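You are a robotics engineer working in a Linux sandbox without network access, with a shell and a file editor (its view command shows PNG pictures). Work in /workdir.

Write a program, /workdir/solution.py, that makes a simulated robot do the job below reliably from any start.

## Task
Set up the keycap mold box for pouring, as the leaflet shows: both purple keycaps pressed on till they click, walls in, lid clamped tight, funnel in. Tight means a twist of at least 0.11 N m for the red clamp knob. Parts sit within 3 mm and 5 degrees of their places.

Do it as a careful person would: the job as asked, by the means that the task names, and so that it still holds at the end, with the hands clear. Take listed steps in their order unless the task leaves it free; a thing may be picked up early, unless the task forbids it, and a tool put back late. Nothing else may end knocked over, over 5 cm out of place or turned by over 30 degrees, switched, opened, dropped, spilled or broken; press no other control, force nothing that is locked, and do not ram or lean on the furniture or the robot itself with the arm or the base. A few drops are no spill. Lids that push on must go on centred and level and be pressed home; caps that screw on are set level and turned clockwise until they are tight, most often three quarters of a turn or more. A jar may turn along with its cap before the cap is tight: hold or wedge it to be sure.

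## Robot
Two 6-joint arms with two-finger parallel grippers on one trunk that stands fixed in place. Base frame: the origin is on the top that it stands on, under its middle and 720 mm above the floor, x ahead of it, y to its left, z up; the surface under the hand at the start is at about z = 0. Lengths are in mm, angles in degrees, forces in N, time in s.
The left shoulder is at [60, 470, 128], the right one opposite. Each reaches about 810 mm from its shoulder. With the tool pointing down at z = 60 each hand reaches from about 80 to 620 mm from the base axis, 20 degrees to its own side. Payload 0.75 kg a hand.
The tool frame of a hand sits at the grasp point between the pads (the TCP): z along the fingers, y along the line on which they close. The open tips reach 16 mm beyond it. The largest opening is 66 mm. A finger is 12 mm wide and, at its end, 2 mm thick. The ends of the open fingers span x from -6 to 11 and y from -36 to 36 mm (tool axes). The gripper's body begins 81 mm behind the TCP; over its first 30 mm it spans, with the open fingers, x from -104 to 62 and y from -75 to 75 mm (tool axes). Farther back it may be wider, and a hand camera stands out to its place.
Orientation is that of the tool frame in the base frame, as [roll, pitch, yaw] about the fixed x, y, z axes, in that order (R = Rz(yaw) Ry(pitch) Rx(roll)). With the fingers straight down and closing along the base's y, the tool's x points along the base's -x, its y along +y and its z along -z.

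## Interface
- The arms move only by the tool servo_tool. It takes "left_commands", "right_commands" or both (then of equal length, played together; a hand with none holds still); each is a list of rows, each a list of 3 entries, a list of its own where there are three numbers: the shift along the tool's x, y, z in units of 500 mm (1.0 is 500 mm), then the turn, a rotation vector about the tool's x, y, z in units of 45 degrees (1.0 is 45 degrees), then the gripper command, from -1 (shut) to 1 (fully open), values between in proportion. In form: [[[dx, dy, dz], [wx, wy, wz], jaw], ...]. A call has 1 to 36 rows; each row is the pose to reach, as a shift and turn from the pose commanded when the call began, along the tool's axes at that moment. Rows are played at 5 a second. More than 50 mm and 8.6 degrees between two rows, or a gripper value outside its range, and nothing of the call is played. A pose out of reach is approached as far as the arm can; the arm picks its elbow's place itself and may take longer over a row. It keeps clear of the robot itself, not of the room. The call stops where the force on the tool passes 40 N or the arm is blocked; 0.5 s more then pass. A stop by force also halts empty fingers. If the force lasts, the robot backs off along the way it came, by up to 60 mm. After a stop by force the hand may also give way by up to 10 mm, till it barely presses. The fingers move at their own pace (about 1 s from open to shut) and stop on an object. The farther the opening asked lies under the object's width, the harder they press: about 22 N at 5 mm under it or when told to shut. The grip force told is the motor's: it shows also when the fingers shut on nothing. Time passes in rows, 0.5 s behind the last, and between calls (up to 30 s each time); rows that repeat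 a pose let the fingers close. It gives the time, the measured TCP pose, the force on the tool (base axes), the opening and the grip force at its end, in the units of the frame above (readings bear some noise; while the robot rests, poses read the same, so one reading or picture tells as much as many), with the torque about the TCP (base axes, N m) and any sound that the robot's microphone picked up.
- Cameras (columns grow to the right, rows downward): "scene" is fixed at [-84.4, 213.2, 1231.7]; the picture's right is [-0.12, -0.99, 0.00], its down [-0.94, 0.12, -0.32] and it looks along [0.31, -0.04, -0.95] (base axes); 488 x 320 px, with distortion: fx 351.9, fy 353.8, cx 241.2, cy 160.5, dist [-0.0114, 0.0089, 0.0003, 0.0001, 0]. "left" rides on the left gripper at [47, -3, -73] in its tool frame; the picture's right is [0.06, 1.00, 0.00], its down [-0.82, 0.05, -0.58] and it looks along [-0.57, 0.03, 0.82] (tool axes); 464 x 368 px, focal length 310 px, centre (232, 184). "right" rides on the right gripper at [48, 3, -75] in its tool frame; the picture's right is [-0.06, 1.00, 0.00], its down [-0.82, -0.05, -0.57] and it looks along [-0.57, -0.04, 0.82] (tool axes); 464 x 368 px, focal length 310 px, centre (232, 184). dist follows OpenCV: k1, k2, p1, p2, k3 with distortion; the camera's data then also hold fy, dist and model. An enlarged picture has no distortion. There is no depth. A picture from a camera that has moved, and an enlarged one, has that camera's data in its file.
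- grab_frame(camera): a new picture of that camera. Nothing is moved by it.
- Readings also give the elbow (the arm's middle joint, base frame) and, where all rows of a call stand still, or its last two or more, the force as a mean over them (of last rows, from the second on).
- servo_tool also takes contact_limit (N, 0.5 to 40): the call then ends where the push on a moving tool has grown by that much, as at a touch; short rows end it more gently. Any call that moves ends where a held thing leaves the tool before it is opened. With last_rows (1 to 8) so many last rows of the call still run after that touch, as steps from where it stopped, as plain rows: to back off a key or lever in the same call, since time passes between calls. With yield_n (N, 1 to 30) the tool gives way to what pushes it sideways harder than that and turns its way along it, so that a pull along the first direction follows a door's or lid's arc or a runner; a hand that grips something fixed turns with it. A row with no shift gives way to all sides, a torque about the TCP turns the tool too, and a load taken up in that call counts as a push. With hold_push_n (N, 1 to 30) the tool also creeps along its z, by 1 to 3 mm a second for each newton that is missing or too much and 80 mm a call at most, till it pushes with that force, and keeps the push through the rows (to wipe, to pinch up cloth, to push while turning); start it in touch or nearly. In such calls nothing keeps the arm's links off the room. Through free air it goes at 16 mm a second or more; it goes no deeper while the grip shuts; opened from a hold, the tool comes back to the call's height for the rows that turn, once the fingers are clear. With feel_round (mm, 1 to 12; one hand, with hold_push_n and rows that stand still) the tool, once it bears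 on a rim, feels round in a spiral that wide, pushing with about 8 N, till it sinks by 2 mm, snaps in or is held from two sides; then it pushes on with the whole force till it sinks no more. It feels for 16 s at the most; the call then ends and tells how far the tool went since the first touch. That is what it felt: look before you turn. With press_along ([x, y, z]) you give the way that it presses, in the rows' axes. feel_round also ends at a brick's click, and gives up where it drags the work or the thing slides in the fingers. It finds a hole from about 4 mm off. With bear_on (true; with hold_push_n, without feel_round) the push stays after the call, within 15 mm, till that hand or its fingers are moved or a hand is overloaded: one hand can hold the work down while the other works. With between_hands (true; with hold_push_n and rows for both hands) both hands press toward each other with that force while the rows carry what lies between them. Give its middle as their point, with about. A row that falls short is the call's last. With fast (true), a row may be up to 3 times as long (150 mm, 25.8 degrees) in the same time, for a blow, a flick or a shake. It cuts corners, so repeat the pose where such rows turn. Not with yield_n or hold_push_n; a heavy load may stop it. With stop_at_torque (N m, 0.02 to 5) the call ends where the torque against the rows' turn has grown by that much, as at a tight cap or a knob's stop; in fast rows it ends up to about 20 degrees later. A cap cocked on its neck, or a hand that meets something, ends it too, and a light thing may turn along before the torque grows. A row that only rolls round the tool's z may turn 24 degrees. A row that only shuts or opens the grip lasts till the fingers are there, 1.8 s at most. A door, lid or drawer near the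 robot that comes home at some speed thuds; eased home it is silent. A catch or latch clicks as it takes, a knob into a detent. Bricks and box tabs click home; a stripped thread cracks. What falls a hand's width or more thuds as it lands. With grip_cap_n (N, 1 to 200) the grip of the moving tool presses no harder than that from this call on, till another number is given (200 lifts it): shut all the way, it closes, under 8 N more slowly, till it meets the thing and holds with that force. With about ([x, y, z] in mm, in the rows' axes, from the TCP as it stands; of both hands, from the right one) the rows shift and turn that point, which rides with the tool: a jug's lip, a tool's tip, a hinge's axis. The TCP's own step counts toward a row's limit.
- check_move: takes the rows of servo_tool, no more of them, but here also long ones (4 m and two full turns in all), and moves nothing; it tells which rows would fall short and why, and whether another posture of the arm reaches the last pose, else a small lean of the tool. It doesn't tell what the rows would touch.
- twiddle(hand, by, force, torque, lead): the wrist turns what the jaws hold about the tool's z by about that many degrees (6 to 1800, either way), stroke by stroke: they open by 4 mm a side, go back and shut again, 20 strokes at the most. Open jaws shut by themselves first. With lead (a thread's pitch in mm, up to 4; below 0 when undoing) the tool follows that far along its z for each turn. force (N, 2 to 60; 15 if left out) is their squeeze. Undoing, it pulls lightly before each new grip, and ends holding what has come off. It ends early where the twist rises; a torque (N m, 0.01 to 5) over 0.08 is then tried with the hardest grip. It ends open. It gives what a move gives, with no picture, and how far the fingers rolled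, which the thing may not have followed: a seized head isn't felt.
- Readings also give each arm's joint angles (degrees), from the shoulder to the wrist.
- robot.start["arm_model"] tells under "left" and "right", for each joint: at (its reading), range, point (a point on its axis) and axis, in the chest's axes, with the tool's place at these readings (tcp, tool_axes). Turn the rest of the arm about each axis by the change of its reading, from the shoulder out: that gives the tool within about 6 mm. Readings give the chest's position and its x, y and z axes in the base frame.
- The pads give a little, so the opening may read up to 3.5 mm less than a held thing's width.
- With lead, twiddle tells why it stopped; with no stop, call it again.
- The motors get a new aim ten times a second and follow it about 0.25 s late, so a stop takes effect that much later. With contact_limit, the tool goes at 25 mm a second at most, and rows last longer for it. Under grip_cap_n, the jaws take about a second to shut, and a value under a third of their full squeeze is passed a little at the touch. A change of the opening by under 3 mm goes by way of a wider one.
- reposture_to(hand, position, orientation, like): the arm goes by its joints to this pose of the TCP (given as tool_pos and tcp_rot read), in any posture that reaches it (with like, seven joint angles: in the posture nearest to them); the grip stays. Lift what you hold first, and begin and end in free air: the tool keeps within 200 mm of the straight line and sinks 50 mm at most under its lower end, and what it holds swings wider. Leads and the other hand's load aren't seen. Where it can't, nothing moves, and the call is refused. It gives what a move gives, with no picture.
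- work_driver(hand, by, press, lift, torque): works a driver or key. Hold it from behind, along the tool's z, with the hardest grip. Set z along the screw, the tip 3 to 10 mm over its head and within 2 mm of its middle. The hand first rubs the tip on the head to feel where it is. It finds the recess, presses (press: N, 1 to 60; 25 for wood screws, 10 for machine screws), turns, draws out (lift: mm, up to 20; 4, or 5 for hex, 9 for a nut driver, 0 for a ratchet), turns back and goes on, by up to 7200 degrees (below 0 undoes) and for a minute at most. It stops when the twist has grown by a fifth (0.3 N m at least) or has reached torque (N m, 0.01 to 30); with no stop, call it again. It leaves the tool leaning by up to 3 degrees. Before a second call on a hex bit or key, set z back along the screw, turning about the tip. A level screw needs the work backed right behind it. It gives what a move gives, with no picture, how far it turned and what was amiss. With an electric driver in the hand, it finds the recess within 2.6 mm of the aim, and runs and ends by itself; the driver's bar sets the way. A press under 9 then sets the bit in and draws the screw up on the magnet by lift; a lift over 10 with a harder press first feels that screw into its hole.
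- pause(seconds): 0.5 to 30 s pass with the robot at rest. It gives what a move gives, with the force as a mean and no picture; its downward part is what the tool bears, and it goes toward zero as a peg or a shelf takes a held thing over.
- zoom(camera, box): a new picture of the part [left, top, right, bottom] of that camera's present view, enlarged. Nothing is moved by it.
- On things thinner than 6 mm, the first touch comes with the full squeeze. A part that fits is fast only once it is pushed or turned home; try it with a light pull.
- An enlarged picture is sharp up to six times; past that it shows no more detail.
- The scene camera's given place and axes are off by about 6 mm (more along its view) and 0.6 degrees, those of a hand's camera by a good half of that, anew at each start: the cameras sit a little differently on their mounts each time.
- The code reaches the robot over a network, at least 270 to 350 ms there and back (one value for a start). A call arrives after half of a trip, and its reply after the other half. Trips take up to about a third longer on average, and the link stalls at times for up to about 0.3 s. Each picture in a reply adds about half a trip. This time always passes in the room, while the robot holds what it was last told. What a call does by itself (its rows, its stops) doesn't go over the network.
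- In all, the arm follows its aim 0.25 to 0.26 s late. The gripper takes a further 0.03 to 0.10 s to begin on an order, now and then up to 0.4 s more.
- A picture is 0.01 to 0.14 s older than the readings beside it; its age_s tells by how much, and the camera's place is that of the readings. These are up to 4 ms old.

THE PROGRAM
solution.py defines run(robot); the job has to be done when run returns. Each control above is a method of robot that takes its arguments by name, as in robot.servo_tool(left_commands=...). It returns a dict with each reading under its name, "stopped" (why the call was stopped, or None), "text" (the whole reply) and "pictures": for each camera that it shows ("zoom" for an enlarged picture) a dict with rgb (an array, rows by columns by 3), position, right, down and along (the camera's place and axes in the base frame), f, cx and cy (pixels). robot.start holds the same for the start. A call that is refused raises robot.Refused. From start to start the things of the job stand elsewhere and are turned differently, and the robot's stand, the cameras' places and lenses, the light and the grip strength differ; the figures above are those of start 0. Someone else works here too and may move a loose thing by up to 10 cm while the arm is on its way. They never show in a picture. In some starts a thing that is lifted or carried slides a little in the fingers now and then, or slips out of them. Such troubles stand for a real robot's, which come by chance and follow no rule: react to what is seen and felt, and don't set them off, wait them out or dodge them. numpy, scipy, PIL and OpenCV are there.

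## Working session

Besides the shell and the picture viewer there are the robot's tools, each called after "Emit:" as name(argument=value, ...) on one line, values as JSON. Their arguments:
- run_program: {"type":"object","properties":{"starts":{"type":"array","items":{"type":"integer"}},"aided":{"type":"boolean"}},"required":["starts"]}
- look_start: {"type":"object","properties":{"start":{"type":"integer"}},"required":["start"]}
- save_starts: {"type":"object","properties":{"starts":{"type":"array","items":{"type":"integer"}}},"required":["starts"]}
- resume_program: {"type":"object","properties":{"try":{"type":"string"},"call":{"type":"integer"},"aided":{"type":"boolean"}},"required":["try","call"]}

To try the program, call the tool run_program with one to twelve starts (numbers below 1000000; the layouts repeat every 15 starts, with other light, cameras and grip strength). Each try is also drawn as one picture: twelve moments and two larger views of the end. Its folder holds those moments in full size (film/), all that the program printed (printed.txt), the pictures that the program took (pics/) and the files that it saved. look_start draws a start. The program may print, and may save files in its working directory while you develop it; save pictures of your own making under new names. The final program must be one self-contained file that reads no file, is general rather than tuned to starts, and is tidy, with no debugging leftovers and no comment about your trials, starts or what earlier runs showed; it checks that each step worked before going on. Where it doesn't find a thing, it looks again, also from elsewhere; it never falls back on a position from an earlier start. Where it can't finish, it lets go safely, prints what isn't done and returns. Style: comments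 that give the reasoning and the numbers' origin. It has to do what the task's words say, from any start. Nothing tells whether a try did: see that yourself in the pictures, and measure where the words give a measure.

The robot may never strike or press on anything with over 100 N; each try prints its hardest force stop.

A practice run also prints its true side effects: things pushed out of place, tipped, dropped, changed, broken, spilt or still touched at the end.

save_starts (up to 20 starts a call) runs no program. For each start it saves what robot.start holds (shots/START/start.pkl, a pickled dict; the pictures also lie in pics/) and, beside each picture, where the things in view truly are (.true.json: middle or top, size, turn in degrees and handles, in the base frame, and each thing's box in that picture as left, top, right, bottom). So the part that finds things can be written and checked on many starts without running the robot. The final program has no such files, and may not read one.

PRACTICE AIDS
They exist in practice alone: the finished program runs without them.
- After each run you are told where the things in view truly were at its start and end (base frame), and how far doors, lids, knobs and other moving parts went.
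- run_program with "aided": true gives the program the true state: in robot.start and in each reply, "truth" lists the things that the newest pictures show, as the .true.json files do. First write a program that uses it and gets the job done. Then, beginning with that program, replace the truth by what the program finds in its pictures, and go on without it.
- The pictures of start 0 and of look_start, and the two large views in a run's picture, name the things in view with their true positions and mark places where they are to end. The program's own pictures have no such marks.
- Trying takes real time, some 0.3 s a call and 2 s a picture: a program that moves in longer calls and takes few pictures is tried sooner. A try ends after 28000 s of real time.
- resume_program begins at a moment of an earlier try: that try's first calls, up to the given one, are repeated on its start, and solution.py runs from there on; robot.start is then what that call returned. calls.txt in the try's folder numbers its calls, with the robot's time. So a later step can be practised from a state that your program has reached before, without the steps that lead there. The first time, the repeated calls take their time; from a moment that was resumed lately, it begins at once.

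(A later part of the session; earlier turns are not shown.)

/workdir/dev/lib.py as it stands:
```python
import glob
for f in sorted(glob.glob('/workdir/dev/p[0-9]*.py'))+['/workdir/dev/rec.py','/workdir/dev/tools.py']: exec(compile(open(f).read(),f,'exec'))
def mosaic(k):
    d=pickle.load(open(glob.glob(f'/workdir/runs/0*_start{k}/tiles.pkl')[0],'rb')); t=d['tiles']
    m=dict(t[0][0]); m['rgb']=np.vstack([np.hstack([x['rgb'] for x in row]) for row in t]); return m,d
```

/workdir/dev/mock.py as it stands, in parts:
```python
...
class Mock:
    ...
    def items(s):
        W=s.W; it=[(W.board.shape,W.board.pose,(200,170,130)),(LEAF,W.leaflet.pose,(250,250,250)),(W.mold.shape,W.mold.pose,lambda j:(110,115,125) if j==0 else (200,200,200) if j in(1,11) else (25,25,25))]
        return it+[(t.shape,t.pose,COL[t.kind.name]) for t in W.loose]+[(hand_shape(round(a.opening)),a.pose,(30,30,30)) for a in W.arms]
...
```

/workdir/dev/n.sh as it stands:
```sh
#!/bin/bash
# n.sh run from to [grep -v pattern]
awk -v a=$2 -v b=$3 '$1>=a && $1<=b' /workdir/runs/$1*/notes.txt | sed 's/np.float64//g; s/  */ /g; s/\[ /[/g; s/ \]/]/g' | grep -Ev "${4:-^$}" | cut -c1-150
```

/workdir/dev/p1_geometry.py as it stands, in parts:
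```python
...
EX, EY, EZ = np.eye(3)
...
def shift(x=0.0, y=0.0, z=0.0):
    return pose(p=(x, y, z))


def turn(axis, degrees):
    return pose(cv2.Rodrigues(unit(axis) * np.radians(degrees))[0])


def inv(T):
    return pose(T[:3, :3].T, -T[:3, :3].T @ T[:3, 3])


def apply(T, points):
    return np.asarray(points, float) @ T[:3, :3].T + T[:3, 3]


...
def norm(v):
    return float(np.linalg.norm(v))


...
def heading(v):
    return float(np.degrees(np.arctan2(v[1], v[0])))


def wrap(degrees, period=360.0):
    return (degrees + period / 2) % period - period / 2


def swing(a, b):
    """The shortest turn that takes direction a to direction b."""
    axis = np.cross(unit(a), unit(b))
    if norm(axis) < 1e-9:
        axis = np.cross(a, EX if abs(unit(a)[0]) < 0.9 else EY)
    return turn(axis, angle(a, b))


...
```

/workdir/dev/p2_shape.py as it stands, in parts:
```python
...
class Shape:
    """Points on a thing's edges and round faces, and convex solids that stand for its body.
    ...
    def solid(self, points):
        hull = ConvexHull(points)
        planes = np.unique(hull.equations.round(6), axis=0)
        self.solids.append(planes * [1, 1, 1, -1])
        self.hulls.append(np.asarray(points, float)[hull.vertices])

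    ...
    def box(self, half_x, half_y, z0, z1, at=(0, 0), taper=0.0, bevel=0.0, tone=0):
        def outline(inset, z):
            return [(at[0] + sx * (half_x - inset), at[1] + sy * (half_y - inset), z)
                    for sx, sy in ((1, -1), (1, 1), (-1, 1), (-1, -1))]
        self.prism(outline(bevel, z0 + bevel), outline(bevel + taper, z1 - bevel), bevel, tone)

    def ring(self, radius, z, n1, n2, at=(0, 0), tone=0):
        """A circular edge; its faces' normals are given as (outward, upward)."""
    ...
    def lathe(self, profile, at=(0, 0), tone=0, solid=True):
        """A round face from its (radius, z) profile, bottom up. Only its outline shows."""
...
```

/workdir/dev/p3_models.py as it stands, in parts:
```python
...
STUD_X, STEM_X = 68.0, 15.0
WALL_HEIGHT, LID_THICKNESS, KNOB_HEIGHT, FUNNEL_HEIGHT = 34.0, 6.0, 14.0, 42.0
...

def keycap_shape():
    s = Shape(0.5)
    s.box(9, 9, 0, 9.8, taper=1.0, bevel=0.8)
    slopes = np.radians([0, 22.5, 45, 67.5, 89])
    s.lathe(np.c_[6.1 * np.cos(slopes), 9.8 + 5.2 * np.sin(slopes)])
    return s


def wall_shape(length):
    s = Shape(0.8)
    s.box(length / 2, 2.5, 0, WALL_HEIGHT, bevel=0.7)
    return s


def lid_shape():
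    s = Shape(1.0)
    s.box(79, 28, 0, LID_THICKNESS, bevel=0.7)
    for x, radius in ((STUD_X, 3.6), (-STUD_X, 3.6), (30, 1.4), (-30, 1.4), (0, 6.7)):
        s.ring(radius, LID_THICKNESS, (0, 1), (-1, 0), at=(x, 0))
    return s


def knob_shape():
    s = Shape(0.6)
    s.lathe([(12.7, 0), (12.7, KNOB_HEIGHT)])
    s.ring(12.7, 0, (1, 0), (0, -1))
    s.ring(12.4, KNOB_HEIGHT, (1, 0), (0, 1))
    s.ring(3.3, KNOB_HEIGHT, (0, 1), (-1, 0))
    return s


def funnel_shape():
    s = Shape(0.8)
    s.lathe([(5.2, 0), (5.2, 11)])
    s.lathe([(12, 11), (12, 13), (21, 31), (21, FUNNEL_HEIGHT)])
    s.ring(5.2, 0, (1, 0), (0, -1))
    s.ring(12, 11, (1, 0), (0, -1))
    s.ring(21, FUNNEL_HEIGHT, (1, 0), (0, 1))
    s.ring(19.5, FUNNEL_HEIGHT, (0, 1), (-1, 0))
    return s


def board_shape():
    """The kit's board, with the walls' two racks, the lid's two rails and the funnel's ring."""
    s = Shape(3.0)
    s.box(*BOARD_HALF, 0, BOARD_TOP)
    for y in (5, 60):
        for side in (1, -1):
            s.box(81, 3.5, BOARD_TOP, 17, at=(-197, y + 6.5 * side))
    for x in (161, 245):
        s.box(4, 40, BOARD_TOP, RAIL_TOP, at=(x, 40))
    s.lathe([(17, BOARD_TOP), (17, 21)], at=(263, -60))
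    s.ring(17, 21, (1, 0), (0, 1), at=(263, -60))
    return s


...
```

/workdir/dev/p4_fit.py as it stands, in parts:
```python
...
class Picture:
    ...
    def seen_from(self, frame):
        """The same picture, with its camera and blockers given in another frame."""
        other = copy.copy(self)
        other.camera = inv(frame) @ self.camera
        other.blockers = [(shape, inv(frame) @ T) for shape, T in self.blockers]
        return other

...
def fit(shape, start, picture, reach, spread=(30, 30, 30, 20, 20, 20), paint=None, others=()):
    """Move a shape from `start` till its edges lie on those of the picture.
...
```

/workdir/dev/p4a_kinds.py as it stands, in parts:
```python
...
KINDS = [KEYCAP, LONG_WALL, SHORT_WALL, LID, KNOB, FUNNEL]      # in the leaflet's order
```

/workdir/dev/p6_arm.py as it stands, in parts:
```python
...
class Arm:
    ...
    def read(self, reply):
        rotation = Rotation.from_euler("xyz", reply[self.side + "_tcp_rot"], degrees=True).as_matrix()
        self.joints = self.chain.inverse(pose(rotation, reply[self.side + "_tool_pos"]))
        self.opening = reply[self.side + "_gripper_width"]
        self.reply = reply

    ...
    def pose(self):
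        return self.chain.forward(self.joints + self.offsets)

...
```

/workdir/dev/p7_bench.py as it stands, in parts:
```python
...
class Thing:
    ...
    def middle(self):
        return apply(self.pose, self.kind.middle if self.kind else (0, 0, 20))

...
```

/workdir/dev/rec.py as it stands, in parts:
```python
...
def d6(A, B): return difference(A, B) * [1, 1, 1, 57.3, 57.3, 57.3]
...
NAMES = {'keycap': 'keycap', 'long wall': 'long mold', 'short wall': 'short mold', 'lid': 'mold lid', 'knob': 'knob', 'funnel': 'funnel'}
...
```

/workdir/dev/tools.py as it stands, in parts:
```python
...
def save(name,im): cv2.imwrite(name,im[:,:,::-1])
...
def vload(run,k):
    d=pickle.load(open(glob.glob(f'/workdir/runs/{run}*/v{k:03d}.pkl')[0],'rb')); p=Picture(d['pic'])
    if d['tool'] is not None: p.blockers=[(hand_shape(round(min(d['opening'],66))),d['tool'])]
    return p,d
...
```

View /workdir/pics/sheet.png

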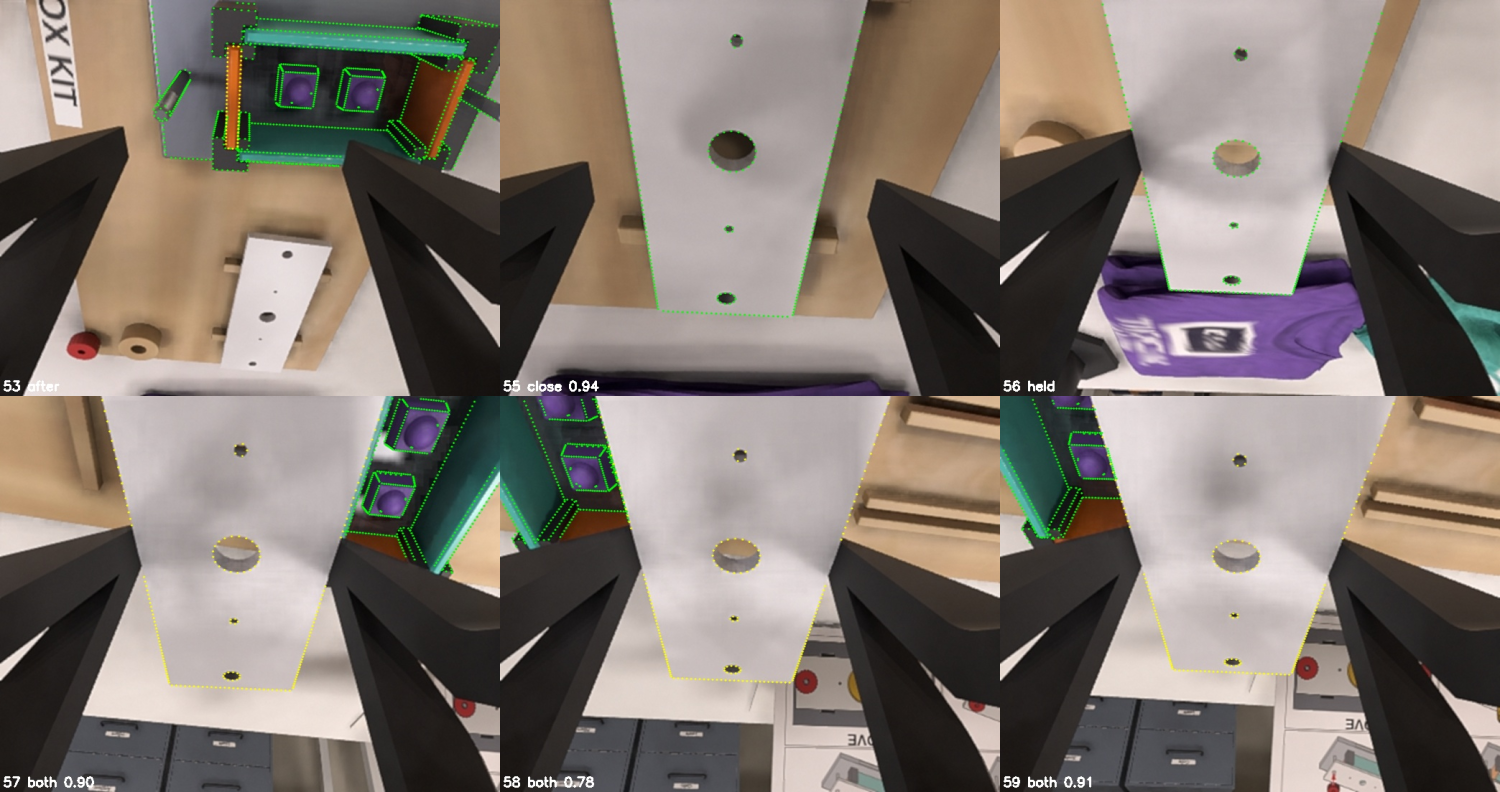

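```bash
cd /workdir/runs; for d in 011_* 015_* 016_*; do echo $d $(ls -l --time-style=+%H:%M:%S $d | awk 'NR>1{print $6}' | sort | sed -n '1p;$p'); done; ls 016_start2 | head -20; cd ../dev; ./n.sh 016_start2 110 310 "level|free|in hand|v0.. both" | cut -c1-120 | head -120
```

```text
011_start0 00:00:00 17:40:29
011_start1 00:00:00 17:42:32
011_start2 00:00:00 17:40:09
011_start3 00:00:00 17:40:31
011_start4 00:00:00 17:40:04
011_start5 00:00:00 17:40:07
011_start6 00:00:00 17:40:32
011_start7 00:00:00 17:40:08
015_start1 00:00:00 18:26:30
015_start2 00:00:00 18:26:31
015_start4 00:00:00 18:26:30
016_start1 00:00:00 19:07:25
016_start2 00:00:00 19:13:40
016_start4 00:00:00 19:05:56
calls.txt
film
film.png
log.pkl
notes.txt
pics
printed.txt
solution.py
state1.pkl
state10.pkl
state11.pkl
state12.pkl
state13.pkl
state14.pkl
state15.pkl
state16.pkl
state17.pkl
state18.pkl
state19.pkl
state2.pkl
110 TROUBLE no keycap is to be seen
110 ===== long wall
112 v008 long wall [(0.56), 0.92]
116 v009 close 0.86
116 pick long wall left 0.8 lean 0.47 tilt 0.47 height -0.2 [-1.73 0.34 4.74 4.92 2.34 1.59] station False
116 TRUE [335.0, 370.0, 24.0] -90.0 0 est-true [4.52 -0.71 -0.18]
121 at [-0.63 -0.38 0.55 0.18 0.06 0.04]
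122 grip 3.8 31.8 [-0.54 -0.49 -0.94 0.26 -0.24 0.14]
125 v010 held
127 mold 0.84 711 [0.26 0.07 0.23 -0. -0.23 -0.04]
133 mold 0.81 659 [0.08 -0.1 -0.02 0.01 -0.01 0.11]
133 lined up [1.16 36.69]
133 TRUE rel [-4. -25. 72.] yaw 0.0 tilt 0 base [275.0, 140.0, 40.0] -90.0 0 est rel [0.25 24.84 67.69]
139 mold 0.79 661 [0.02 0.02 0.01 0.06 0.07 -0.02]
139 lined up [0.64 37.11]
139 TRUE rel [-5. -24. 72.] yaw 0.0 tilt 1 base [275.0, 140.0, 40.0] -90.0 0 est rel [0.67 23.98 68.11]
140 down 28.0 0 [0.94 27.35] [1.1, -1.9, 10.4] []
140 TRUE rel [-4. -24. 62.] yaw 0.0 tilt 2 base [275.0, 140.0, 40.0] -90.0 0 est rel [-0.76 24.2 58.35]
141 down -1.0 0 [7.52 12.25] [-2.6, 3.8, 31.1] []
141 TRUE rel [-2. -24. 49.] yaw 0.0 tilt 22 base [275.0, 140.0, 40.0] -90.0 0 est rel [-6.88 24.13 43.24]
142 down -1.0 1.5 [7.9 9.07] [-3.0, 2.4, 26.3] []
142 TRUE rel [-2. -24. 46.] yaw 0.0 tilt 26 base [275.0, 140.0, 40.0] -90.0 0 est rel [-7.22 23.96 40.05]
143 down -1.0 3 [8.02 8.97] [-2.9, 1.8, 26.8] []
143 TRUE rel [-2. -23. 46.] yaw 0.0 tilt 26 base [275.0, 140.0, 40.0] -90.0 0 est rel [-7.32 23.76 39.95]
146 mold 0.81 624 [0.17 -0.17 0.33 0.04 -0.2 -0.13]
152 mold 0.83 739 [-0.04 -0.02 -0.09 -0.03 0.18 0.25]
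152 lined up [9.2 33.62]
152 TRUE rel [-14. -25. 82.] yaw 3.0 tilt 25 base [275.0, 140.0, 40.0] -90.0 0 est rel [3.71 23.02 64.11]
158 mold 0.79 754 [-0.09 -0.39 -0.31 -0.13 0.11 -0.16]
158 lined up [0.98 37.81]
158 TRUE rel [-15. -25. 84.] yaw 2.0 tilt 10 base [275.0, 140.0, 40.0] -90.0 0 est rel [0.19 23.25 68.81]
164 mold 0.79 757 [-0.09 0.05 -0.12 -0.09 0.06 -0.06]
164 lined up [0.2 37.04]
164 TRUE rel [-15. -26. 82.] yaw 1.0 tilt 10 base [275.0, 140.0, 40.0] -90.0 0 est rel [-0.05 24.16 68.04]
165 down 28.0 0 [1.76 23.79] [1.4, -1.4, 4.4] []
165 TRUE rel [-14. -27. 69.] yaw 1.0 tilt 9 base [275.0, 140.0, 40.0] -90.0 0 est rel [-1.18 25.28 54.79]
166 down -1.0 0 [10.15 3.91] [1.4, -5.2, 11.8] []
166 TRUE rel [-8. -25. 50.] yaw 1.0 tilt 32 base [275.0, 140.0, 40.0] -90.0 0 est rel [-9.66 23.61 34.9]
167 down -1.0 1.5 [10.24 3.59] [1.1, -6.4, 12.2] []
167 TRUE rel [-8. -26. 49.] yaw 1.0 tilt 32 base [275.0, 140.0, 40.0] -90.0 0 est rel [-9.76 24.09 34.58]
168 down -1.0 3 [9.86 3.43] [3.7, -6.6, 12.9] []
168 TRUE rel [-9. -26. 49.] yaw 1.0 tilt 33 base [275.0, 140.0, 40.0] -90.0 0 est rel [-9.4 24.11 34.42]
171 mold 0.8 761 [0.32 0.41 -0.08 0.05 0.01 -0.05]
177 mold 0.85 751 [-0.36 -0.13 -0.03 0.02 0.15 -0.02]
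177 lined up [0.32 37.62]
177 TRUE rel [-18. -25. 84.] yaw 1.0 tilt 34 base [275.0, 140.0, 40.0] -90.0 0 est rel [-0. 23.78 68.62]
178 down 28.0 0 [0.93 23.23] [0.1, -1.4, 5.2] []
178 TRUE rel [-18. -26. 70.] yaw 1.0 tilt 34 base [275.0, 140.0, 40.0] -90.0 0 est rel [0.7 24.5 54.23]
179 down -1.0 0 [5.66 3.48] [-0.5, 1.5, 17.8] []
179 TRUE rel [-14. -23. 49.] yaw 1.0 tilt 33 base [275.0, 140.0, 40.0] -90.0 0 est rel [-4.46 21.39 34.48]
180 down -1.0 1.5 [6.7 3.22] [-1.0, 0.8, 15.8] []
180 TRUE rel [-13. -23. 49.] yaw 1.0 tilt 32 base [275.0, 140.0, 40.0] -90.0 0 est rel [-5.21 20.81 34.21]
181 down -1.0 3 [7.07 3.11] [1.1, -0.2, 16.5] []
181 TRUE rel [-12. -23. 49.] yaw 1.0 tilt 32 base [275.0, 140.0, 40.0] -90.0 0 est rel [-5.81 21.01 34.1]
184 mold 0.82 752 [0.41 -0.2 -0.2 -0.01 -0.03 0.02]
190 mold 0.81 756 [-0.33 0.07 0.27 0.02 0.1 0.03]
190 lined up [0.1 36.16]
190 TRUE rel [-18. -26. 83.] yaw 1.0 tilt 33 base [275.0, 140.0, 40.0] -90.0 0 est rel [-0.1 24. 67.16]
191 down 28.0 0 [0.36 21.72] [0.2, -0.3, 4.3] []
191 TRUE rel [-17. -25. 68.] yaw 0.0 tilt 34 base [275.0, 140.0, 40.0] -90.0 0 est rel [-0.22 23.85 52.72]
192 down -1.0 0 [5.85 3.02] [0.6, 0.9, 18.6] []
192 TRUE rel [-13. -23. 49.] yaw 1.0 tilt 32 base [275.0, 140.0, 40.0] -90.0 0 est rel [-4.86 21.54 34.02]
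193 down -1.0 1.5 [6.64 2.67] [-1.1, 1.4, 16.0] []
193 TRUE rel [-12. -23. 49.] yaw 1.0 tilt 32 base [275.0, 140.0, 40.0] -90.0 0 est rel [-5.61 21.37 33.66]
194 down -1.0 3 [7.36 2.5] [1.2, -1.3, 14.1] []
194 TRUE rel [-11. -23. 49.] yaw 1.0 tilt 31 base [275.0, 140.0, 40.0] -90.0 0 est rel [-6.37 21.43 33.49]
197 mold 0.85 760 [0.38 0.04 -0.27 -0.05 -0.05 -0.08]
203 mold 0.83 747 [-0.29 0.18 0.34 0.06 0.07 0.06]
203 lined up [1.06 36.33]
203 TRUE rel [-18. -25. 83.] yaw 1.0 tilt 33 base [275.0, 140.0, 40.0] -90.0 0 est rel [0.24 22.99 67.33]
209 mold 0.83 749 [0. -0. 0.08 -0.04 0.12 -0.03]
209 lined up [1.55 36.11]
209 TRUE rel [-17. -27. 83.] yaw 0.0 tilt 33 base [275.0, 140.0, 40.0] -90.0 0 est rel [-0.67 25.3 67.11]
215 mold 0.79 761 [-0.12 -0.35 -0.09 -0.02 -0.05 0.02]
215 lined up [1.08 35.71]
215 TRUE rel [-18. -26. 83.] yaw 1.0 tilt 33 base [275.0, 140.0, 40.0] -90.0 0 est rel [0.81 24.35 66.7]
216 down 28.0 0 [0.39 22.38] [0.2, -0.4, 3.3] []
216 TRUE rel [-17. -25. 69.] yaw 1.0 tilt 33 base [275.0, 140.0, 40.0] -90.0 0 est rel [0.22 24.03 53.38]
217 down -1.0 0 [5.96 2.59] [1.2, -1.6, 14.4] []
217 TRUE rel [-13. -23. 49.] yaw 1.0 tilt 32 base [275.0, 140.0, 40.0] -90.0 0 est rel [-5.16 21.85 33.58]
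218 down -1.0 1.5 [6.54 2.67] [-1.5, 2.0, 13.9] []
218 TRUE rel [-12. -23. 49.] yaw 1.0 tilt 32 base [275.0, 140.0, 40.0] -90.0 0 est rel [-5.66 21.67 33.67]
219 down -1.0 3 [7.43 2.46] [3.2, -3.4, 14.2] []
219 TRUE rel [-11. -23. 49.] yaw 1.0 tilt 31 base [275.0, 140.0, 40.0] -90.0 0 est rel [-6.46 21.44 33.46]
220 TROUBLE the long wall doesn't go in
223 v026 long wall [0.97]
227 v027 close 0.88
227 pick long wall left 0.4 lean 0.45 tilt 0.45 height -0.17 [0.08 0.3 -0.05 -0. -0.45 -0.06] station False
227 TRUE [280.0, 370.0, 24.0] -90.0 0 est-true [5.03 -0.45 -0.15]
232 at [0.09 0.34 0.07 -0.18 -0.1 -0.27]
233 grip 3.9 32.7 [-0.11 0.44 -0.33 -0.17 0. -0.27]
236 v028 held
238 mold 0.88 665 [0.27 0.39 0.05 -0.01 -0.36 0.03]
244 mold 0.74 631 [0.07 0.11 0.2 0.06 -0.06 0.09]
244 lined up [0.88 37.43]
244 TRUE rel [-1. -23. 69.] yaw 0.0 tilt 0 base [275.0, 140.0, 40.0] -90.0 0 est rel [0.62 23.32 68.43]
250 mold 0.76 630 [-0.1 0.19 -0.04 -0.03 -0.06 0.]
250 lined up [0.9 36.64]
250 TRUE rel [-1. -24. 68.] yaw 0.0 tilt 0 base [275.0, 140.0, 40.0] -90.0 0 est rel [0.54 24.57 67.64]
256 mold 0.77 622 [-0.13 -0.36 -0.02 0. 0.07 -0.02]
256 lined up [0.52 36.74]
256 TRUE rel [-0. -24. 68.] yaw 0.0 tilt 0 base [275.0, 140.0, 40.0] -90.0 0 est rel [-0.38 24.09 67.74]
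257 down 28.0 0 [0.33 22.47] [0.8, -0.1, 3.5] []
257 TRUE rel [-0. -23. 54.] yaw 0.0 tilt 0 base [275.0, 140.0, 40.0] -90.0 0 est rel [-0.12 24.19 53.47]
258 down -1.0 0 [0.9 -0.91] [0.5, 0.7, 19.1] []
258 TRUE rel [-0. -24. 31.] yaw 0.0 tilt 0 base [275.0, 140.0, 40.0] -90.0 0 est rel [-0.37 24.67 30.09]
259 mold 0.72 644 [-0.11 0.1 -0.01 0.15 0.04 0.04]
259 in [0.54 -0.77]
265 after 0.75 0.83 202 [0.15 0.34 0.33 -0.81 -0.04 0.02]
265 v034 after
265 ===== long wall
268 v035 no long wall
268 TROUBLE the long wall isn't where it was
281 v036 no long wall
281 TROUBLE the long wall isn't where it was
294 v037 no long wall
294 TROUBLE the long wall isn't where it was
307 v038 no long wall
307 TROUBLE the long wall isn't where it was
307 ===== short wall
```

```bash
cd /workdir/dev; ./n.sh 016_start4 37 114 "level|free|v0.. " | cut -c1-130 | sed 's/base \[.*est rel/est/' ; ./n.sh 016_start2 50 70 "level|free|v0.. |mold|in hand" | cut -c1-130 | sed 's/base \[.*est rel/est/'
```

```text
37 calibrated left 215 True 45 6 1.03 [0. -0.22 0.46 1.41 0.8 5.29] [299.73 116.3 7.72] 0.26
37 ===== keycap
43 pick keycap left 0.4 lean 0.09 tilt 0.09 height -0.67 [-0.26 -0.15 -0.56 -0.06 -0.02 -0.27] station False
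43 TRUE [91.0, 279.0, 8.0] -53.0 0 est-true [-5.85 -1.29 -0.75]
48 at [0.82 -0.6 0.44 0.04 -0.22 -0.09]
49 grip 16.4 33.2 [0.71 -0.72 0.05 -0.07 -0.04 -0.09]
52 in hand 0.83 205 [-1.05 -0.18 0.88 0.48 0.9 0.26]
54 in hand 0.94 170 [0.55 0.3 -0.6 -1.93 3.36 -1.4]
54 mold 0.92 491 [0.02 0.24 -0.67 -0.07 -0.36 -0.17]
60 in hand 0.94 169 [-0.21 0.01 0.38 -0.04 0.16 0.15]
60 mold 0.98 288 [0.06 -0.43 -0.28 -0.04 -0.3 0.09]
60 lined up [0.56 7.44]
60 TRUE rel [14.13 0.53 34.] yaw -1.0 tilt 5 est [15.29 0.48 32.94]
61 down 0 0 [1.07 0.27] [-1.6, 2.9, 8.6] []
61 TRUE rel [15.02 -0.57 27.] yaw -1.0 tilt 5 est [15.88 -0.6 25.77]
62 press 8 [1.17 -0.67] [-2.1, 3.6, 14.5] []
62 TRUE rel [15.02 -0.57 26.] yaw -1.0 tilt 6 est [15.94 -0.66 24.83]
63 press 12 [1.37 -0.98] [-2.1, 3.4, 21.1] ['heard: snap']
63 TRUE rel [15.02 -0.57 26.] yaw -1.0 tilt 4 est [16.06 -0.81 24.52]
64 in hand 0.9 167 [-0.09 -0.02 -0.14 -0.13 0.4 0.19]
64 mold 0.96 276 [0.08 -0.23 0.08 -0.06 0.03 -0.03]
70 after 0.86 0.85 291 [0.55 0.25 -1.53 0.25 0.32 -0.27]
70 ===== keycap
76 pick keycap left 0.3 lean 0.1 tilt 0.1 height -1.15 [0.24 -0.45 -1.02 -0.04 -0.08 0.05] station False
76 TRUE [363.0, 225.0, 15.0] 83.0 0 est-true [-6.59 -3.21 -1.23]
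81 at [-1.07 -0.61 -0.54 -0.01 0.05 -0.1]
82 grip 16.5 33.0 [-1.26 -0.51 -0.73 -0.01 0.05 -0.]
85 in hand 0.89 194 [-0.73 -0.11 0.74 -0.08 1.01 0.21]
87 in hand 0.91 158 [-0.12 -0.09 0.29 -0.23 0.37 -0.05]
87 mold 0.82 1550 [-0.26 -0.22 1.48 -0.12 0.25 0.12]
93 in hand 0.88 156 [-0.13 0.04 0.21 -0.18 0. -0.17]
93 mold 0.74 930 [-0.43 0.38 -0.06 0.06 0.18 -0.06]
93 lined up [0.96 7.88]
93 TRUE rel [-13.92 1.46 36.] yaw 0.0 tilt 2 est [-14.14 0.2 33.38]
99 in hand 0.87 157 [0.07 0.02 -0.05 -0.19 -0.12 -0.09]
99 mold 0.75 885 [-0.16 -0.14 0.09 0.06 0. 0.01]
99 lined up [2.08 7.04]
99 TRUE rel [-14.81 2.56 35.] yaw 0.0 tilt 1 est [-14.61 1.97 32.54]
105 in hand 0.88 156 [-0.14 0.02 0.16 -0.18 0.01 -0.07]
105 mold 0.74 921 [0.06 -0.16 -0.05 -0.07 0. -0.]
105 lined up [0.31 7.59]
105 TRUE rel [-14.92 1.57 36.] yaw 0.0 tilt 1 est [-15.26 0.13 33.09]
106 down 0 0 [2.4 -1.22] [-0.5, 1.6, 9.5] []
106 TRUE rel [-14.13 -0.53 27.] yaw 0.0 tilt 1 est [-15.01 -2.39 24.28]
107 press 8 [1.84 -2.21] [-2.6, 5.4, 14.6] ['heard: snap']
107 TRUE rel [-15.13 -0.42 26.] yaw 0.0 tilt 1 est [-15.26 -1.82 23.29]
108 in hand 0.88 157 [0.07 0. -0.08 -0.23 -0.35 0.1]
108 mold 0.74 749 [-0.07 0.05 -0.28 0.09 0.06 -0.03]
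114 after 0.82 0.78 262 [-0.05 -0.42 -1.42 -0. -0.03 -0.02]
114 ===== long wall
60 lined up [0.32 6.49]
60 TRUE rel [-16. 0. 34.] yaw 1.0 tilt 1 est [15.13 0.17 31.99]
61 down 0 0 [1.36 -1.12] [-0.4, -1.2, 12.6] []
61 TRUE rel [-15. 0. 27.] yaw 1.0 tilt 1 est [13.77 0.08 24.38]
62 press 8 [1.53 -1.92] [-0.4, 1.6, 17.3] ['heard: snap']
62 TRUE rel [-15. 0. 26.] yaw 1.0 tilt 1 est [13.59 0.31 23.58]
69 after 0.84 0.77 274 [-0.39 -0.07 -1.12 0.19 -0.01 0.57]
69 ===== keycap
```

```bash
cd /workdir/dev; python3 - <<'E'
import re
s=open('p3_models.py').read()
a=s.index('def keycap_shape'); b=s.index('def board_shape')
new='''def keycap_shape():
    s = Shape(0.5)
    s.box(8.95, 8.95, 0, 8.4, taper=1.3)
    s.ring(6.15, 8.4, (1, 0.3), (0, -1))
    slopes = np.radians([0, 22.5, 45, 67.5, 89])
    s.lathe(np.c_[6.15 * np.cos(slopes), 8.4 + 6.35 * np.sin(slopes)])
    return s


def wall_shape(length):
    s = Shape(2.0, least=20)
    s.box(length / 2, 2.42, 0, WALL_HEIGHT, bevel=0.2)
    return s


def lid_shape():
    s = Shape(1.0)
    s.box(79.4, 28.2, 0, LID_THICKNESS, bevel=0.3)
    for x, radius in ((STUD_X, 3.3), (-STUD_X, 3.3), (30, 1.4), (-30, 1.4), (0, 6.65)):
        s.ring(radius, LID_THICKNESS, (0, 1), (-1, 0), at=(x, 0))
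    return s


def knob_shape():
    s = Shape(0.6)
    s.lathe([(12.75, 0), (12.75, KNOB_HEIGHT - 0.6)])
    s.ring(12.75, 0, (1, 0), (0, -1))
    s.ring(12.55, KNOB_HEIGHT, (1, 0), (0, 1))
    s.ring(3.4, KNOB_HEIGHT, (0, 1), (-1, 0))
    return s


def funnel_shape():
    s = Shape(0.8)
    s.lathe([(5.2, 0), (5.2, 11)])
    s.lathe([(12, 11), (12, 13), (21, 30), (21, FUNNEL_HEIGHT)], solid=False)
    section = [(4.2, 11), (12, 11), (12, 13), (21, 30), (21, FUNNEL_HEIGHT), (20.3, FUNNEL_HEIGHT), (4.2, 15)]
    for start in range(0, 360, 30):         # the bowl is hollow, so it is made of wedges
        s.solid(np.array([apply(turn(EZ, start + side), (r, 0, z)) for side in (0, 30) for r, z in section]))
    s.ring(5.2, 0, (1, 0), (0, -1))
    s.ring(12, 11, (1, 0), (0, -1))
    s.ring(4, 15, (-1, 0), (-1, 1))
    s.ring(21, 30, (1, 0), (1, -0.5))
    s.ring(21, FUNNEL_HEIGHT, (1, 0), (0, 1))
    s.ring(19.5, FUNNEL_HEIGHT, (0, 1), (-1, 0))
    return s


'''
open('p3_models.py','w').write(s[:a]+new+s[b:])
E
cat > t5.py <<'E'
exec(open('/workdir/dev/lib.py').read())
import re
def cases(run):
    d=glob.glob(f'/workdir/runs/{run}*')[0]; L={e['n']:e for e in pickle.load(open(d+'/log.pkl','rb'))}; kind=None; fitted=[]; out=[]
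    for line in open(d+'/notes.txt'):
        w=line.split()
        if w[1]=='=====': kind=[k for k in KINDS if k.name==' '.join(w[2:])][0]
        if re.match(r'v\d\d\d',w[1]) and len(w)>2: out.append((int(w[1][1:]),w[2],kind,L[int(w[0])]['r'].get('truth'),int(w[0])))
    return out
def true_rel(kind,tr,mold,guess):
    """true middle of the held part, in the frame of the fitted mold"""
    b=[a for a in tr if 'box base' in a['name']]; c=[a for a in tr if NAMES[kind.name] in a['name']]
    if not b or not c: return None,None
    b=b[0]; yaw=b['yaw']+180*(abs(wrap(heading(mold[:3,0])-b['yaw']))>90)
    rel=[(apply(turn(EZ,-yaw),np.array(a['centre'])-b['centre'])+[0,0,33],a) for a in c]
    return min(rel,key=lambda r:norm(apply(mold,r[0])-guess))
if __name__=='__main__':
  for run in sys.argv[1:]:
    last=None
    for k,what,kind,tr,n in cases(run):
        if what!='both' or not tr: continue
        p,d=vload(run,k); M,H=d['items']; rel,a=true_rel(kind,tr,M,apply(H,kind.middle))
        if rel is None or rel[2]-kind.middle[2]-kind.places[0][2,3]<3 or a['tilt']>3: continue
        tool=d['tool']; att=swing(H[:3,2],M[:3,2])@pose(H[:3,:3]); T=shift(*(apply(M,rel)-apply(att,kind.middle)))@att
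        h=inv(tool)@T; q=p.seen_from(tool)
        f=fit(kind.shape,h,q,3,(1,.3,.35,.5,.5,1),paint=kind.paint); g=fit(kind.shape,h,q,3,(8,8,8,6,6,6),paint=kind.paint)
        e=lambda f: np.r_[apply(f.pose,kind.middle)-apply(h,kind.middle),d6(f.pose,h)[3:]].round(1)
        print(run[-1],k,kind.name[:6],round(f.score,2),e(f),'| free',round(g.score,2),e(g))
E
OMP_NUM_THREADS=1 python3 t5.py 016_start1 016_start4 016_start2 | sed 's/  */ /g; s/\[ /[/g'
```

```text
1 4 keycap 0.92 [-0.8 0. 0.1 -0.1 0.2 0. ] | free 0.95 [-1.4 -0. 1. -0.7 2.6 -0.4]
1 5 keycap 0.91 [-0.1 0.1 0. -0. -0.1 0.1] | free 0.92 [-0. 0. 0.1 -0.2 -0.8 0.1]
1 6 keycap 0.92 [-0.3 0.1 -0.1 0.1 0. 0. ] | free 0.93 [-0.2 0.1 -0.3 0.6 -0.1 0.3]
1 14 long w 0.96 [0.1 0.1 0.3 0.1 -0.4 0. ] | free 0.96 [0. -0. 0.8 0.5 -1.1 0. ]
1 15 long w 0.97 [-0. 0.4 0.1 0.5 -0.4 0.1] | free 0.97 [-0. 0.5 0.4 0.3 -0.9 0. ]
1 21 long w 0.8 [0.1 -0.3 -0.4 -0.3 -0.1 -0. ] | free 0.96 [0.3 -0.5 -1.4 0.3 0.2 -0. ]
1 22 long w 0.79 [0.3 -0.3 -0.2 -0.3 -0.1 -0. ] | free 0.97 [0.5 -0.5 -1.8 0.5 -0.2 0. ]
1 23 long w 0.85 [-0.8 -0.5 -0.1 -0.5 0.4 -0. ] | free 0.99 [-0.6 -0.8 -2.3 0.5 0.6 -0. ]
1 24 long w 0.78 [-0.7 -0.7 -0.1 -0.8 0.4 -0. ] | free 0.98 [-0.5 -1.2 -2.1 0.6 0.5 0. ]
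1 25 long w 0.91 [-0.4 -0.2 -0.6 -0.2 -0.1 -0. ] | free 0.97 [-0.2 -0.4 -1.3 0.6 0.2 0. ]
1 26 long w 0.95 [-0.1 -0.7 -0.5 -0.7 0. -0. ] | free 0.96 [0. -1.1 -1.1 0.5 0.3 0. ]
1 32 short 0.99 [-0.8 -0.5 0.4 -0.5 -0.2 -0.2] | free 0.98 [-1.1 -0.8 1.2 0.4 -0.3 -0. ]
1 33 short 0.74 [0.3 0.1 0.5 0.2 -0.3 0.1] | free 0.99 [-0.7 0.2 2.6 0.3 1.9 0. ]
1 34 short 0.94 [-0.3 -0.1 0.5 -0.2 -0.3 -0. ] | free 0.98 [-1.3 -0.2 2.4 -0. 1.9 0. ]
1 35 short 0.99 [-0.6 -0. 0.4 -0. -0.2 0. ] | free 0.99 [-1.6 -0. 2. 0.1 2.1 0. ]
1 41 short 0.98 [-1.7 -0.4 0.3 -0.4 -0.5 -0.2] | free 1.0 [-2. -0.5 1.1 -0.3 -1.1 -0.1]
1 42 short 1.0 [-1.3 -0.4 0.3 -0.4 -0.4 -0.1] | free 1.0 [-1.6 -0.5 1. -0.3 -0.8 -0. ]
1 48 lid 0.86 [0.4 0.5 0.9 -0.4 0.7 -0.3] | free 1.0 [-0.2 0.8 2.1 -1. 0.2 0.2]
1 54 knob 0.53 [1.6 0.2 0.3 0. -0. -0. ] | free 0.81 [-2.1 0.4 5.4 0.7 -4.4 -0. ]
1 55 knob 0.33 [0.1 -0. 0.1 -0.2 -0. -0. ] | free 0.79 [-1.7 0. 6.4 0.5 -2.2 0.1]
1 56 knob 0.31 [0.3 0.3 0.1 -0. -0.2 -0. ] | free 0.8 [-1.6 0.8 6.4 0.4 -1.5 0.1]
1 57 knob 0.46 [1.7 0.3 0.3 0. -0. 0. ] | free 0.73 [-2.1 0.6 5.4 0.2 -1.8 0.1]
1 58 knob 0.55 [2.3 -0.2 0.7 -0.1 0.1 -0. ] | free 0.75 [-0.6 -0. 4.8 -0.8 -4.1 -0.1]
1 63 knob 0.51 [2. -0.2 0.6 -0.1 0. -0. ] | free 0.82 [-1.7 0. 5.7 -0.8 -3.4 0.1]
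1 64 knob 0.5 [-0.2 -0. 0.1 -0.1 -0.2 0. ] | free 0.85 [-1.9 0.3 5.1 0.5 0. -0. ]
1 67 knob 0.48 [1.9 -0.4 0.6 -0.4 0.1 -0.1] | free 0.77 [-0.7 -0.7 4.2 1.1 -3.9 0.2]
1 72 funnel 0.92 [-1.6 0.4 0.5 0.3 0.8 -0. ] | free 0.93 [-1.6 0.5 0.7 0.1 1.3 -0. ]
1 73 funnel 0.95 [-0.8 0.3 1. 0.1 0.4 -0. ] | free 0.97 [-1.1 0.5 1.5 -0.5 0.1 -0. ]
4 4 keycap 0.83 [-1.1 -0.1 -0.4 -0.1 0.2 0.6] | free 0.95 [-0.8 -0.2 -1.5 -1.1 4.2 0.9]
4 11 keycap 0.9 [-0.3 0.4 -0. -0. 0.3 0.2] | free 0.9 [-0.4 0.4 -0.1 -1. 3.1 -0.1]
4 12 keycap 0.87 [-0.1 -0. 0. -0. 0. 0.1] | free 0.87 [-0.5 -0.1 0.4 -0.6 2.8 0.2]
4 13 keycap 0.89 [0.4 0.3 0. 0. 0. 0.1] | free 0.85 [0.3 0.4 -0. -0. 2.9 0.3]
4 14 keycap 0.91 [-0.2 -0.1 0.1 -0. 0. 0.1] | free 0.87 [-0.7 -0.2 0.7 -0.1 3.3 0.3]
4 20 long w 1.0 [-0.3 -0.4 0.1 -0.5 -0.2 -0. ] | free 0.98 [-0.7 -0.5 -0.2 -0.4 1.4 0. ]
4 21 long w 1.0 [-0. -0.3 0.2 -0.3 -0.1 -0. ] | free 0.97 [-0.4 -0.4 -0.2 0. 1.6 0. ]
4 22 long w 1.0 [0.2 0.1 0. 0.1 0.1 0. ] | free 0.97 [-0.2 0.4 -0.5 -0.7 1.8 0. ]
4 23 long w 0.99 [0.4 0.4 0.4 0.5 0. 0. ] | free 0.97 [-0. 0.6 0.3 0.1 1.6 0. ]
4 31 long w 0.98 [0.3 -0.6 -0.1 -0.7 0.3 -0. ] | free 0.93 [0. -0.7 -0.9 -0.2 2.4 0. ]
4 32 long w 1.0 [0.7 0.1 -0.2 0.1 -0.2 0. ] | free 0.97 [0.4 0.2 -1.1 -0.1 1.8 0. ]
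4 33 long w 0.98 [0.1 0.5 0.3 0.6 0.2 0. ] | free 0.99 [0. 0.6 0.5 0.4 0.2 0. ]
4 34 long w 0.99 [0.3 -0.2 -0.3 -0.3 0.1 -0. ] | free 0.96 [-0. -0.2 -1.2 -0.3 2.2 0. ]
4 40 short 0.87 [-0.9 0.2 0.3 0.1 -0.1 0.1] | free 0.95 [-1.2 0.3 1.1 -0.2 -0.2 -0. ]
4 41 short 0.78 [-1.1 0. 0.3 0. -0.5 0. ] | free 0.93 [-1.6 -0. 1.4 0. -1. 0. ]
4 42 short 0.83 [-1.4 0.6 0.2 0.6 -0.3 0.2] | free 0.95 [-1.8 0.7 0.9 0.5 -0.9 0. ]
4 43 short 0.84 [-1. 0.6 0.3 0.6 -0.3 0.3] | free 0.91 [-1.3 0.8 1.2 0.1 -0.5 -0. ]
4 49 short 0.75 [-1.2 0.4 -0.1 0.7 0.1 0. ] | free 0.95 [-1. 0.4 1.6 1.2 -2.5 0.1]
4 50 short 0.9 [-0.4 0.5 0.3 0.5 -0.3 0.2] | free 0.88 [-0.7 0.7 1. 0.2 -0.7 0. ]
4 51 short 0.85 [0.4 0. 0. 0. 0.4 0.1] | free 0.94 [-0.7 0. 1.3 0. -0.9 -0. ]
4 57 lid 0.33 [-1.1 1.5 -0.7 -0.2 0.1 0.5] | free 0.65 [1.6 -0.9 -7.3 -3.4 1.4 0.6]
4 58 lid 0.65 [1.1 0.8 0.5 -0.4 1.2 -0.5] | free 0.92 [-1.5 1.4 0. -0.1 3. 0. ]
4 59 lid 0.22 [-1.5 0.2 -0.6 -0.4 -1.4 0.2] | free 0.84 [-3.2 -0.6 -6.1 -3.3 3.3 1.1]
4 60 lid 0.34 [0.2 -0.6 0.1 0.8 0.2 3.5] | free 0.46 [-2. -3.1 -1.1 0.1 2.2 2. ]
4 61 lid 0.25 [-1.5 0.1 -0.4 0.5 -0.9 0.4] | free 0.95 [-2.7 -0.7 -6.2 3.1 3.4 -1.6]
4 69 knob 0.01 [-0.2 -0. -0. -0. 0. -0. ] | free 0.02 [0.4 -1.4 -0.2 -0.1 0.1 -0. ]
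4 79 funnel 0.03 [0.1 -0. 0. -0. -0. 0. ] | free 0.03 [0.5 -0.8 -0.2 1. 2.5 -0.1]
2 4 keycap 0.83 [-0.2 0.4 -0.1 0.1 0.2 0.1] | free 0.82 [-0.2 0.3 -0.5 -0.8 3.6 -0.3]
2 5 keycap 0.85 [-0.1 -0.2 -0. -0.1 -0. -0.5] | free 0.9 [0. -0.3 -0.2 -0.6 -0.1 -1.1]
2 11 long w 0.88 [0.2 0.6 0.5 0.6 -0.4 -0.1] | free 0.94 [0.1 1. 1.4 -0.2 -0.9 0. ]
2 12 long w 0.9 [0.6 0.1 0.5 0.1 0.1 0.1] | free 0.92 [0.5 0.3 0.9 -0.1 -0.1 0.1]
2 13 long w 0.92 [-0. -0.2 0.3 -0.2 -0. -0. ] | free 0.92 [-0.1 -0.2 0.5 -0.2 -0.1 0. ]
2 29 long w 0.92 [-0.1 -0.5 0.3 -0.5 -0.1 0.3] | free 0.92 [-0.1 -0.6 0.6 -0.2 -0.3 0.3]
2 30 long w 0.75 [0.1 -0.1 0.1 -0.2 0.3 0.1] | free 0.81 [-0.6 -0.1 1.2 -0.2 -0.7 0.2]
2 31 long w 0.8 [-0.1 -0.3 0. -0.4 0.4 0.1] | free 0.82 [-0.7 -0.3 0.9 -0.2 -0.5 0.1]
2 32 long w 0.78 [-0.4 -0.1 0.3 0.1 -0.1 -0. ] | free 0.78 [-0.5 -0. 0.7 0. -0.3 0. ]
2 42 short 0.85 [-1.7 0.1 0.4 0.1 -0.2 -0.2] | free 0.94 [-2.4 0.1 1.6 0.4 1.1 -0. ]
2 43 short 0.85 [-0.6 0.5 0.4 0.5 -0.2 -0. ] | free 0.94 [-1.1 0.7 1.4 0.4 0.6 -0. ]
2 44 short 0.85 [-1.1 0.2 0.4 0. -0.2 -0. ] | free 0.94 [-1.7 0.4 1.3 -0.2 0.7 0. ]
2 45 short 0.8 [-1. 0.3 0.5 0.3 -0.4 -0.2] | free 0.94 [-1.8 0.5 2. 0.3 0.7 0. ]
2 51 short 0.94 [-2.3 0.4 0.1 0.5 0.1 0.1] | free 0.89 [0.7 -0. -3.3 1.1 5.1 -0.7]
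2 52 short 0.89 [-1.2 -0.1 0.3 -0.2 0. -0.1] | free 0.94 [-1.6 -0.2 1. 0.4 0.5 0.1]
2 53 short 0.89 [-1.7 0.2 0. 0.1 -0.1 0. ] | free 0.94 [-2.1 0.4 0.6 0. 0.8 0.1]
2 54 short 0.86 [-0.7 0.9 0.2 0.7 -0.3 0.4] | free 0.88 [-0.8 1.5 0.5 -1.5 -1.3 0. ]
2 55 short 0.94 [0.3 0.8 0.3 0.6 -0.3 0.1] | free 0.86 [-0.7 1.9 1.7 -2.8 1.9 -0.2]
2 56 short 0.91 [0.2 0.8 0.1 0.8 -0.1 0.1] | free 0.9 [-0.6 1.9 1. -2.5 2.4 -0.1]
2 57 short 0.97 [0.4 0.3 0.5 0.4 -0.1 0.1] | free 0.88 [-0.7 1.3 2.2 -2.4 2.5 -0.1]
2 58 short 0.93 [-1.8 0.4 0.4 0.4 -0.4 0.1] | free 0.97 [-1.1 0.5 -0.2 -0.2 -3.7 0.2]
2 59 short 0.91 [-1.9 -0.1 0.4 -0.1 -0.3 0.1] | free 0.95 [-1.5 -0.2 0.2 0. -2.7 0.3]
2 61 short 0.69 [-0.4 0.3 0.3 0.4 -0.5 0.1] | free 0.93 [-1.1 0.5 2.1 0.2 -0.6 0.1]
2 62 short 0.89 [-0. 0.3 0.3 0.3 0.1 0. ] | free 0.96 [-1.3 0.5 1.9 0.2 -0.8 0.2]
2 63 short 0.97 [-0. 0.6 -0.2 0.6 -0.2 0.1] | free 0.96 [0.1 0.8 -0.5 0.1 -0.5 0.1]
2 64 short 0.96 [0.3 -0.1 0.2 -0.1 -0.1 0. ] | free 0.86 [-0.9 0.7 1.6 -2.5 3.1 -0.2]
2 69 lid 0.86 [-0.4 -0.4 -0.6 -0.3 -0.4 0.1] | free 0.86 [-0.3 -0.5 -0.7 -0.6 -0.4 0.2]
2 70 lid 0.84 [-0.6 -0.8 0.1 0.3 0.5 -0. ] | free 0.84 [-0.6 -0.8 0. 0.4 0.6 -0.1]
2 78 knob 0.59 [-0.4 0.5 0.3 0.3 0.1 -0. ] | free 0.64 [-1.3 0.7 1.7 0.2 -0.3 -0.1]
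2 79 knob 0.62 [-0.4 -0.1 0.1 -0. 0. 0. ] | free 0.6 [0.7 -0.4 -1.5 -0. 2.3 0.1]
2 80 knob 0.64 [0.6 0.1 -0. 0.1 0. -0. ] | free 0.65 [1.6 -0. -1.4 -2.1 2. 0.1]
```

```bash
cd /workdir/dev; python3 - <<'E'
exec(open('lib.py').read())
ims=[]
for r,k in ((1,30),(1,31),(4,38),(1,11),(2,10),(2,18)):
    p,d=vload('016_start%d'%r,k); ims.append(p.rgb)
save('../pics/t.png',np.vstack([np.hstack(ims[:3]),np.hstack(ims[3:])]))
L=pickle.load(open('../runs/016_start1/log.pkl','rb'))
seen={}
for e in L[:60]:
    for a in e['r'].get('truth') or []: seen[a['name']]=a
for a in seen.values(): print({k:v for k,v in a.items() if k in('name','size','centre')})
E
```

```text
{'name': 'mold box base', 'centre': [243.0, 150.0, 40.0], 'size': [164.0, 90.0, 66.0]}
{'name': 'long mold wall', 'centre': [277.0, 374.0, 24.0], 'size': [81.0, 5.0, 34.0]}
{'name': 'short mold wall', 'centre': [277.0, 282.0, 24.0], 'size': [41.0, 5.0, 34.0]}
{'name': 'white mold lid', 'centre': [312.0, -58.0, 18.0], 'size': [158.0, 56.0, 6.0]}
{'name': 'yellow pouring funnel', 'centre': [359.0, 99.0, 28.0], 'size': [42.0, 42.0, 42.0]}
{'name': 'purple master keycap', 'centre': [243.0, 165.0, 61.0], 'size': [18.0, 18.0, 15.0]}
{'name': 'red clamp knob', 'centre': [340.0, 217.0, 14.0], 'size': [26.0, 25.0, 14.0]}
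{'name': 'folded purple t-shirt', 'centre': [314.0, -326.0, 10.0], 'size': [215.0, 244.0, 21.0]}
{'name': 'teal t-shirt', 'centre': [556.0, -339.0, 28.0]}
{'name': 'orange t-shirt', 'centre': [308.0, 619.0, 28.0]}
{'name': 'leaflet', 'centre': [523.0, 465.0, 133.0], 'size': [420.0, 193.0, 265.0]}
{'name': 'mold box kit board', 'centre': [272.0, 144.0, 11.0], 'size': [600.0, 220.0, 21.0]}
```

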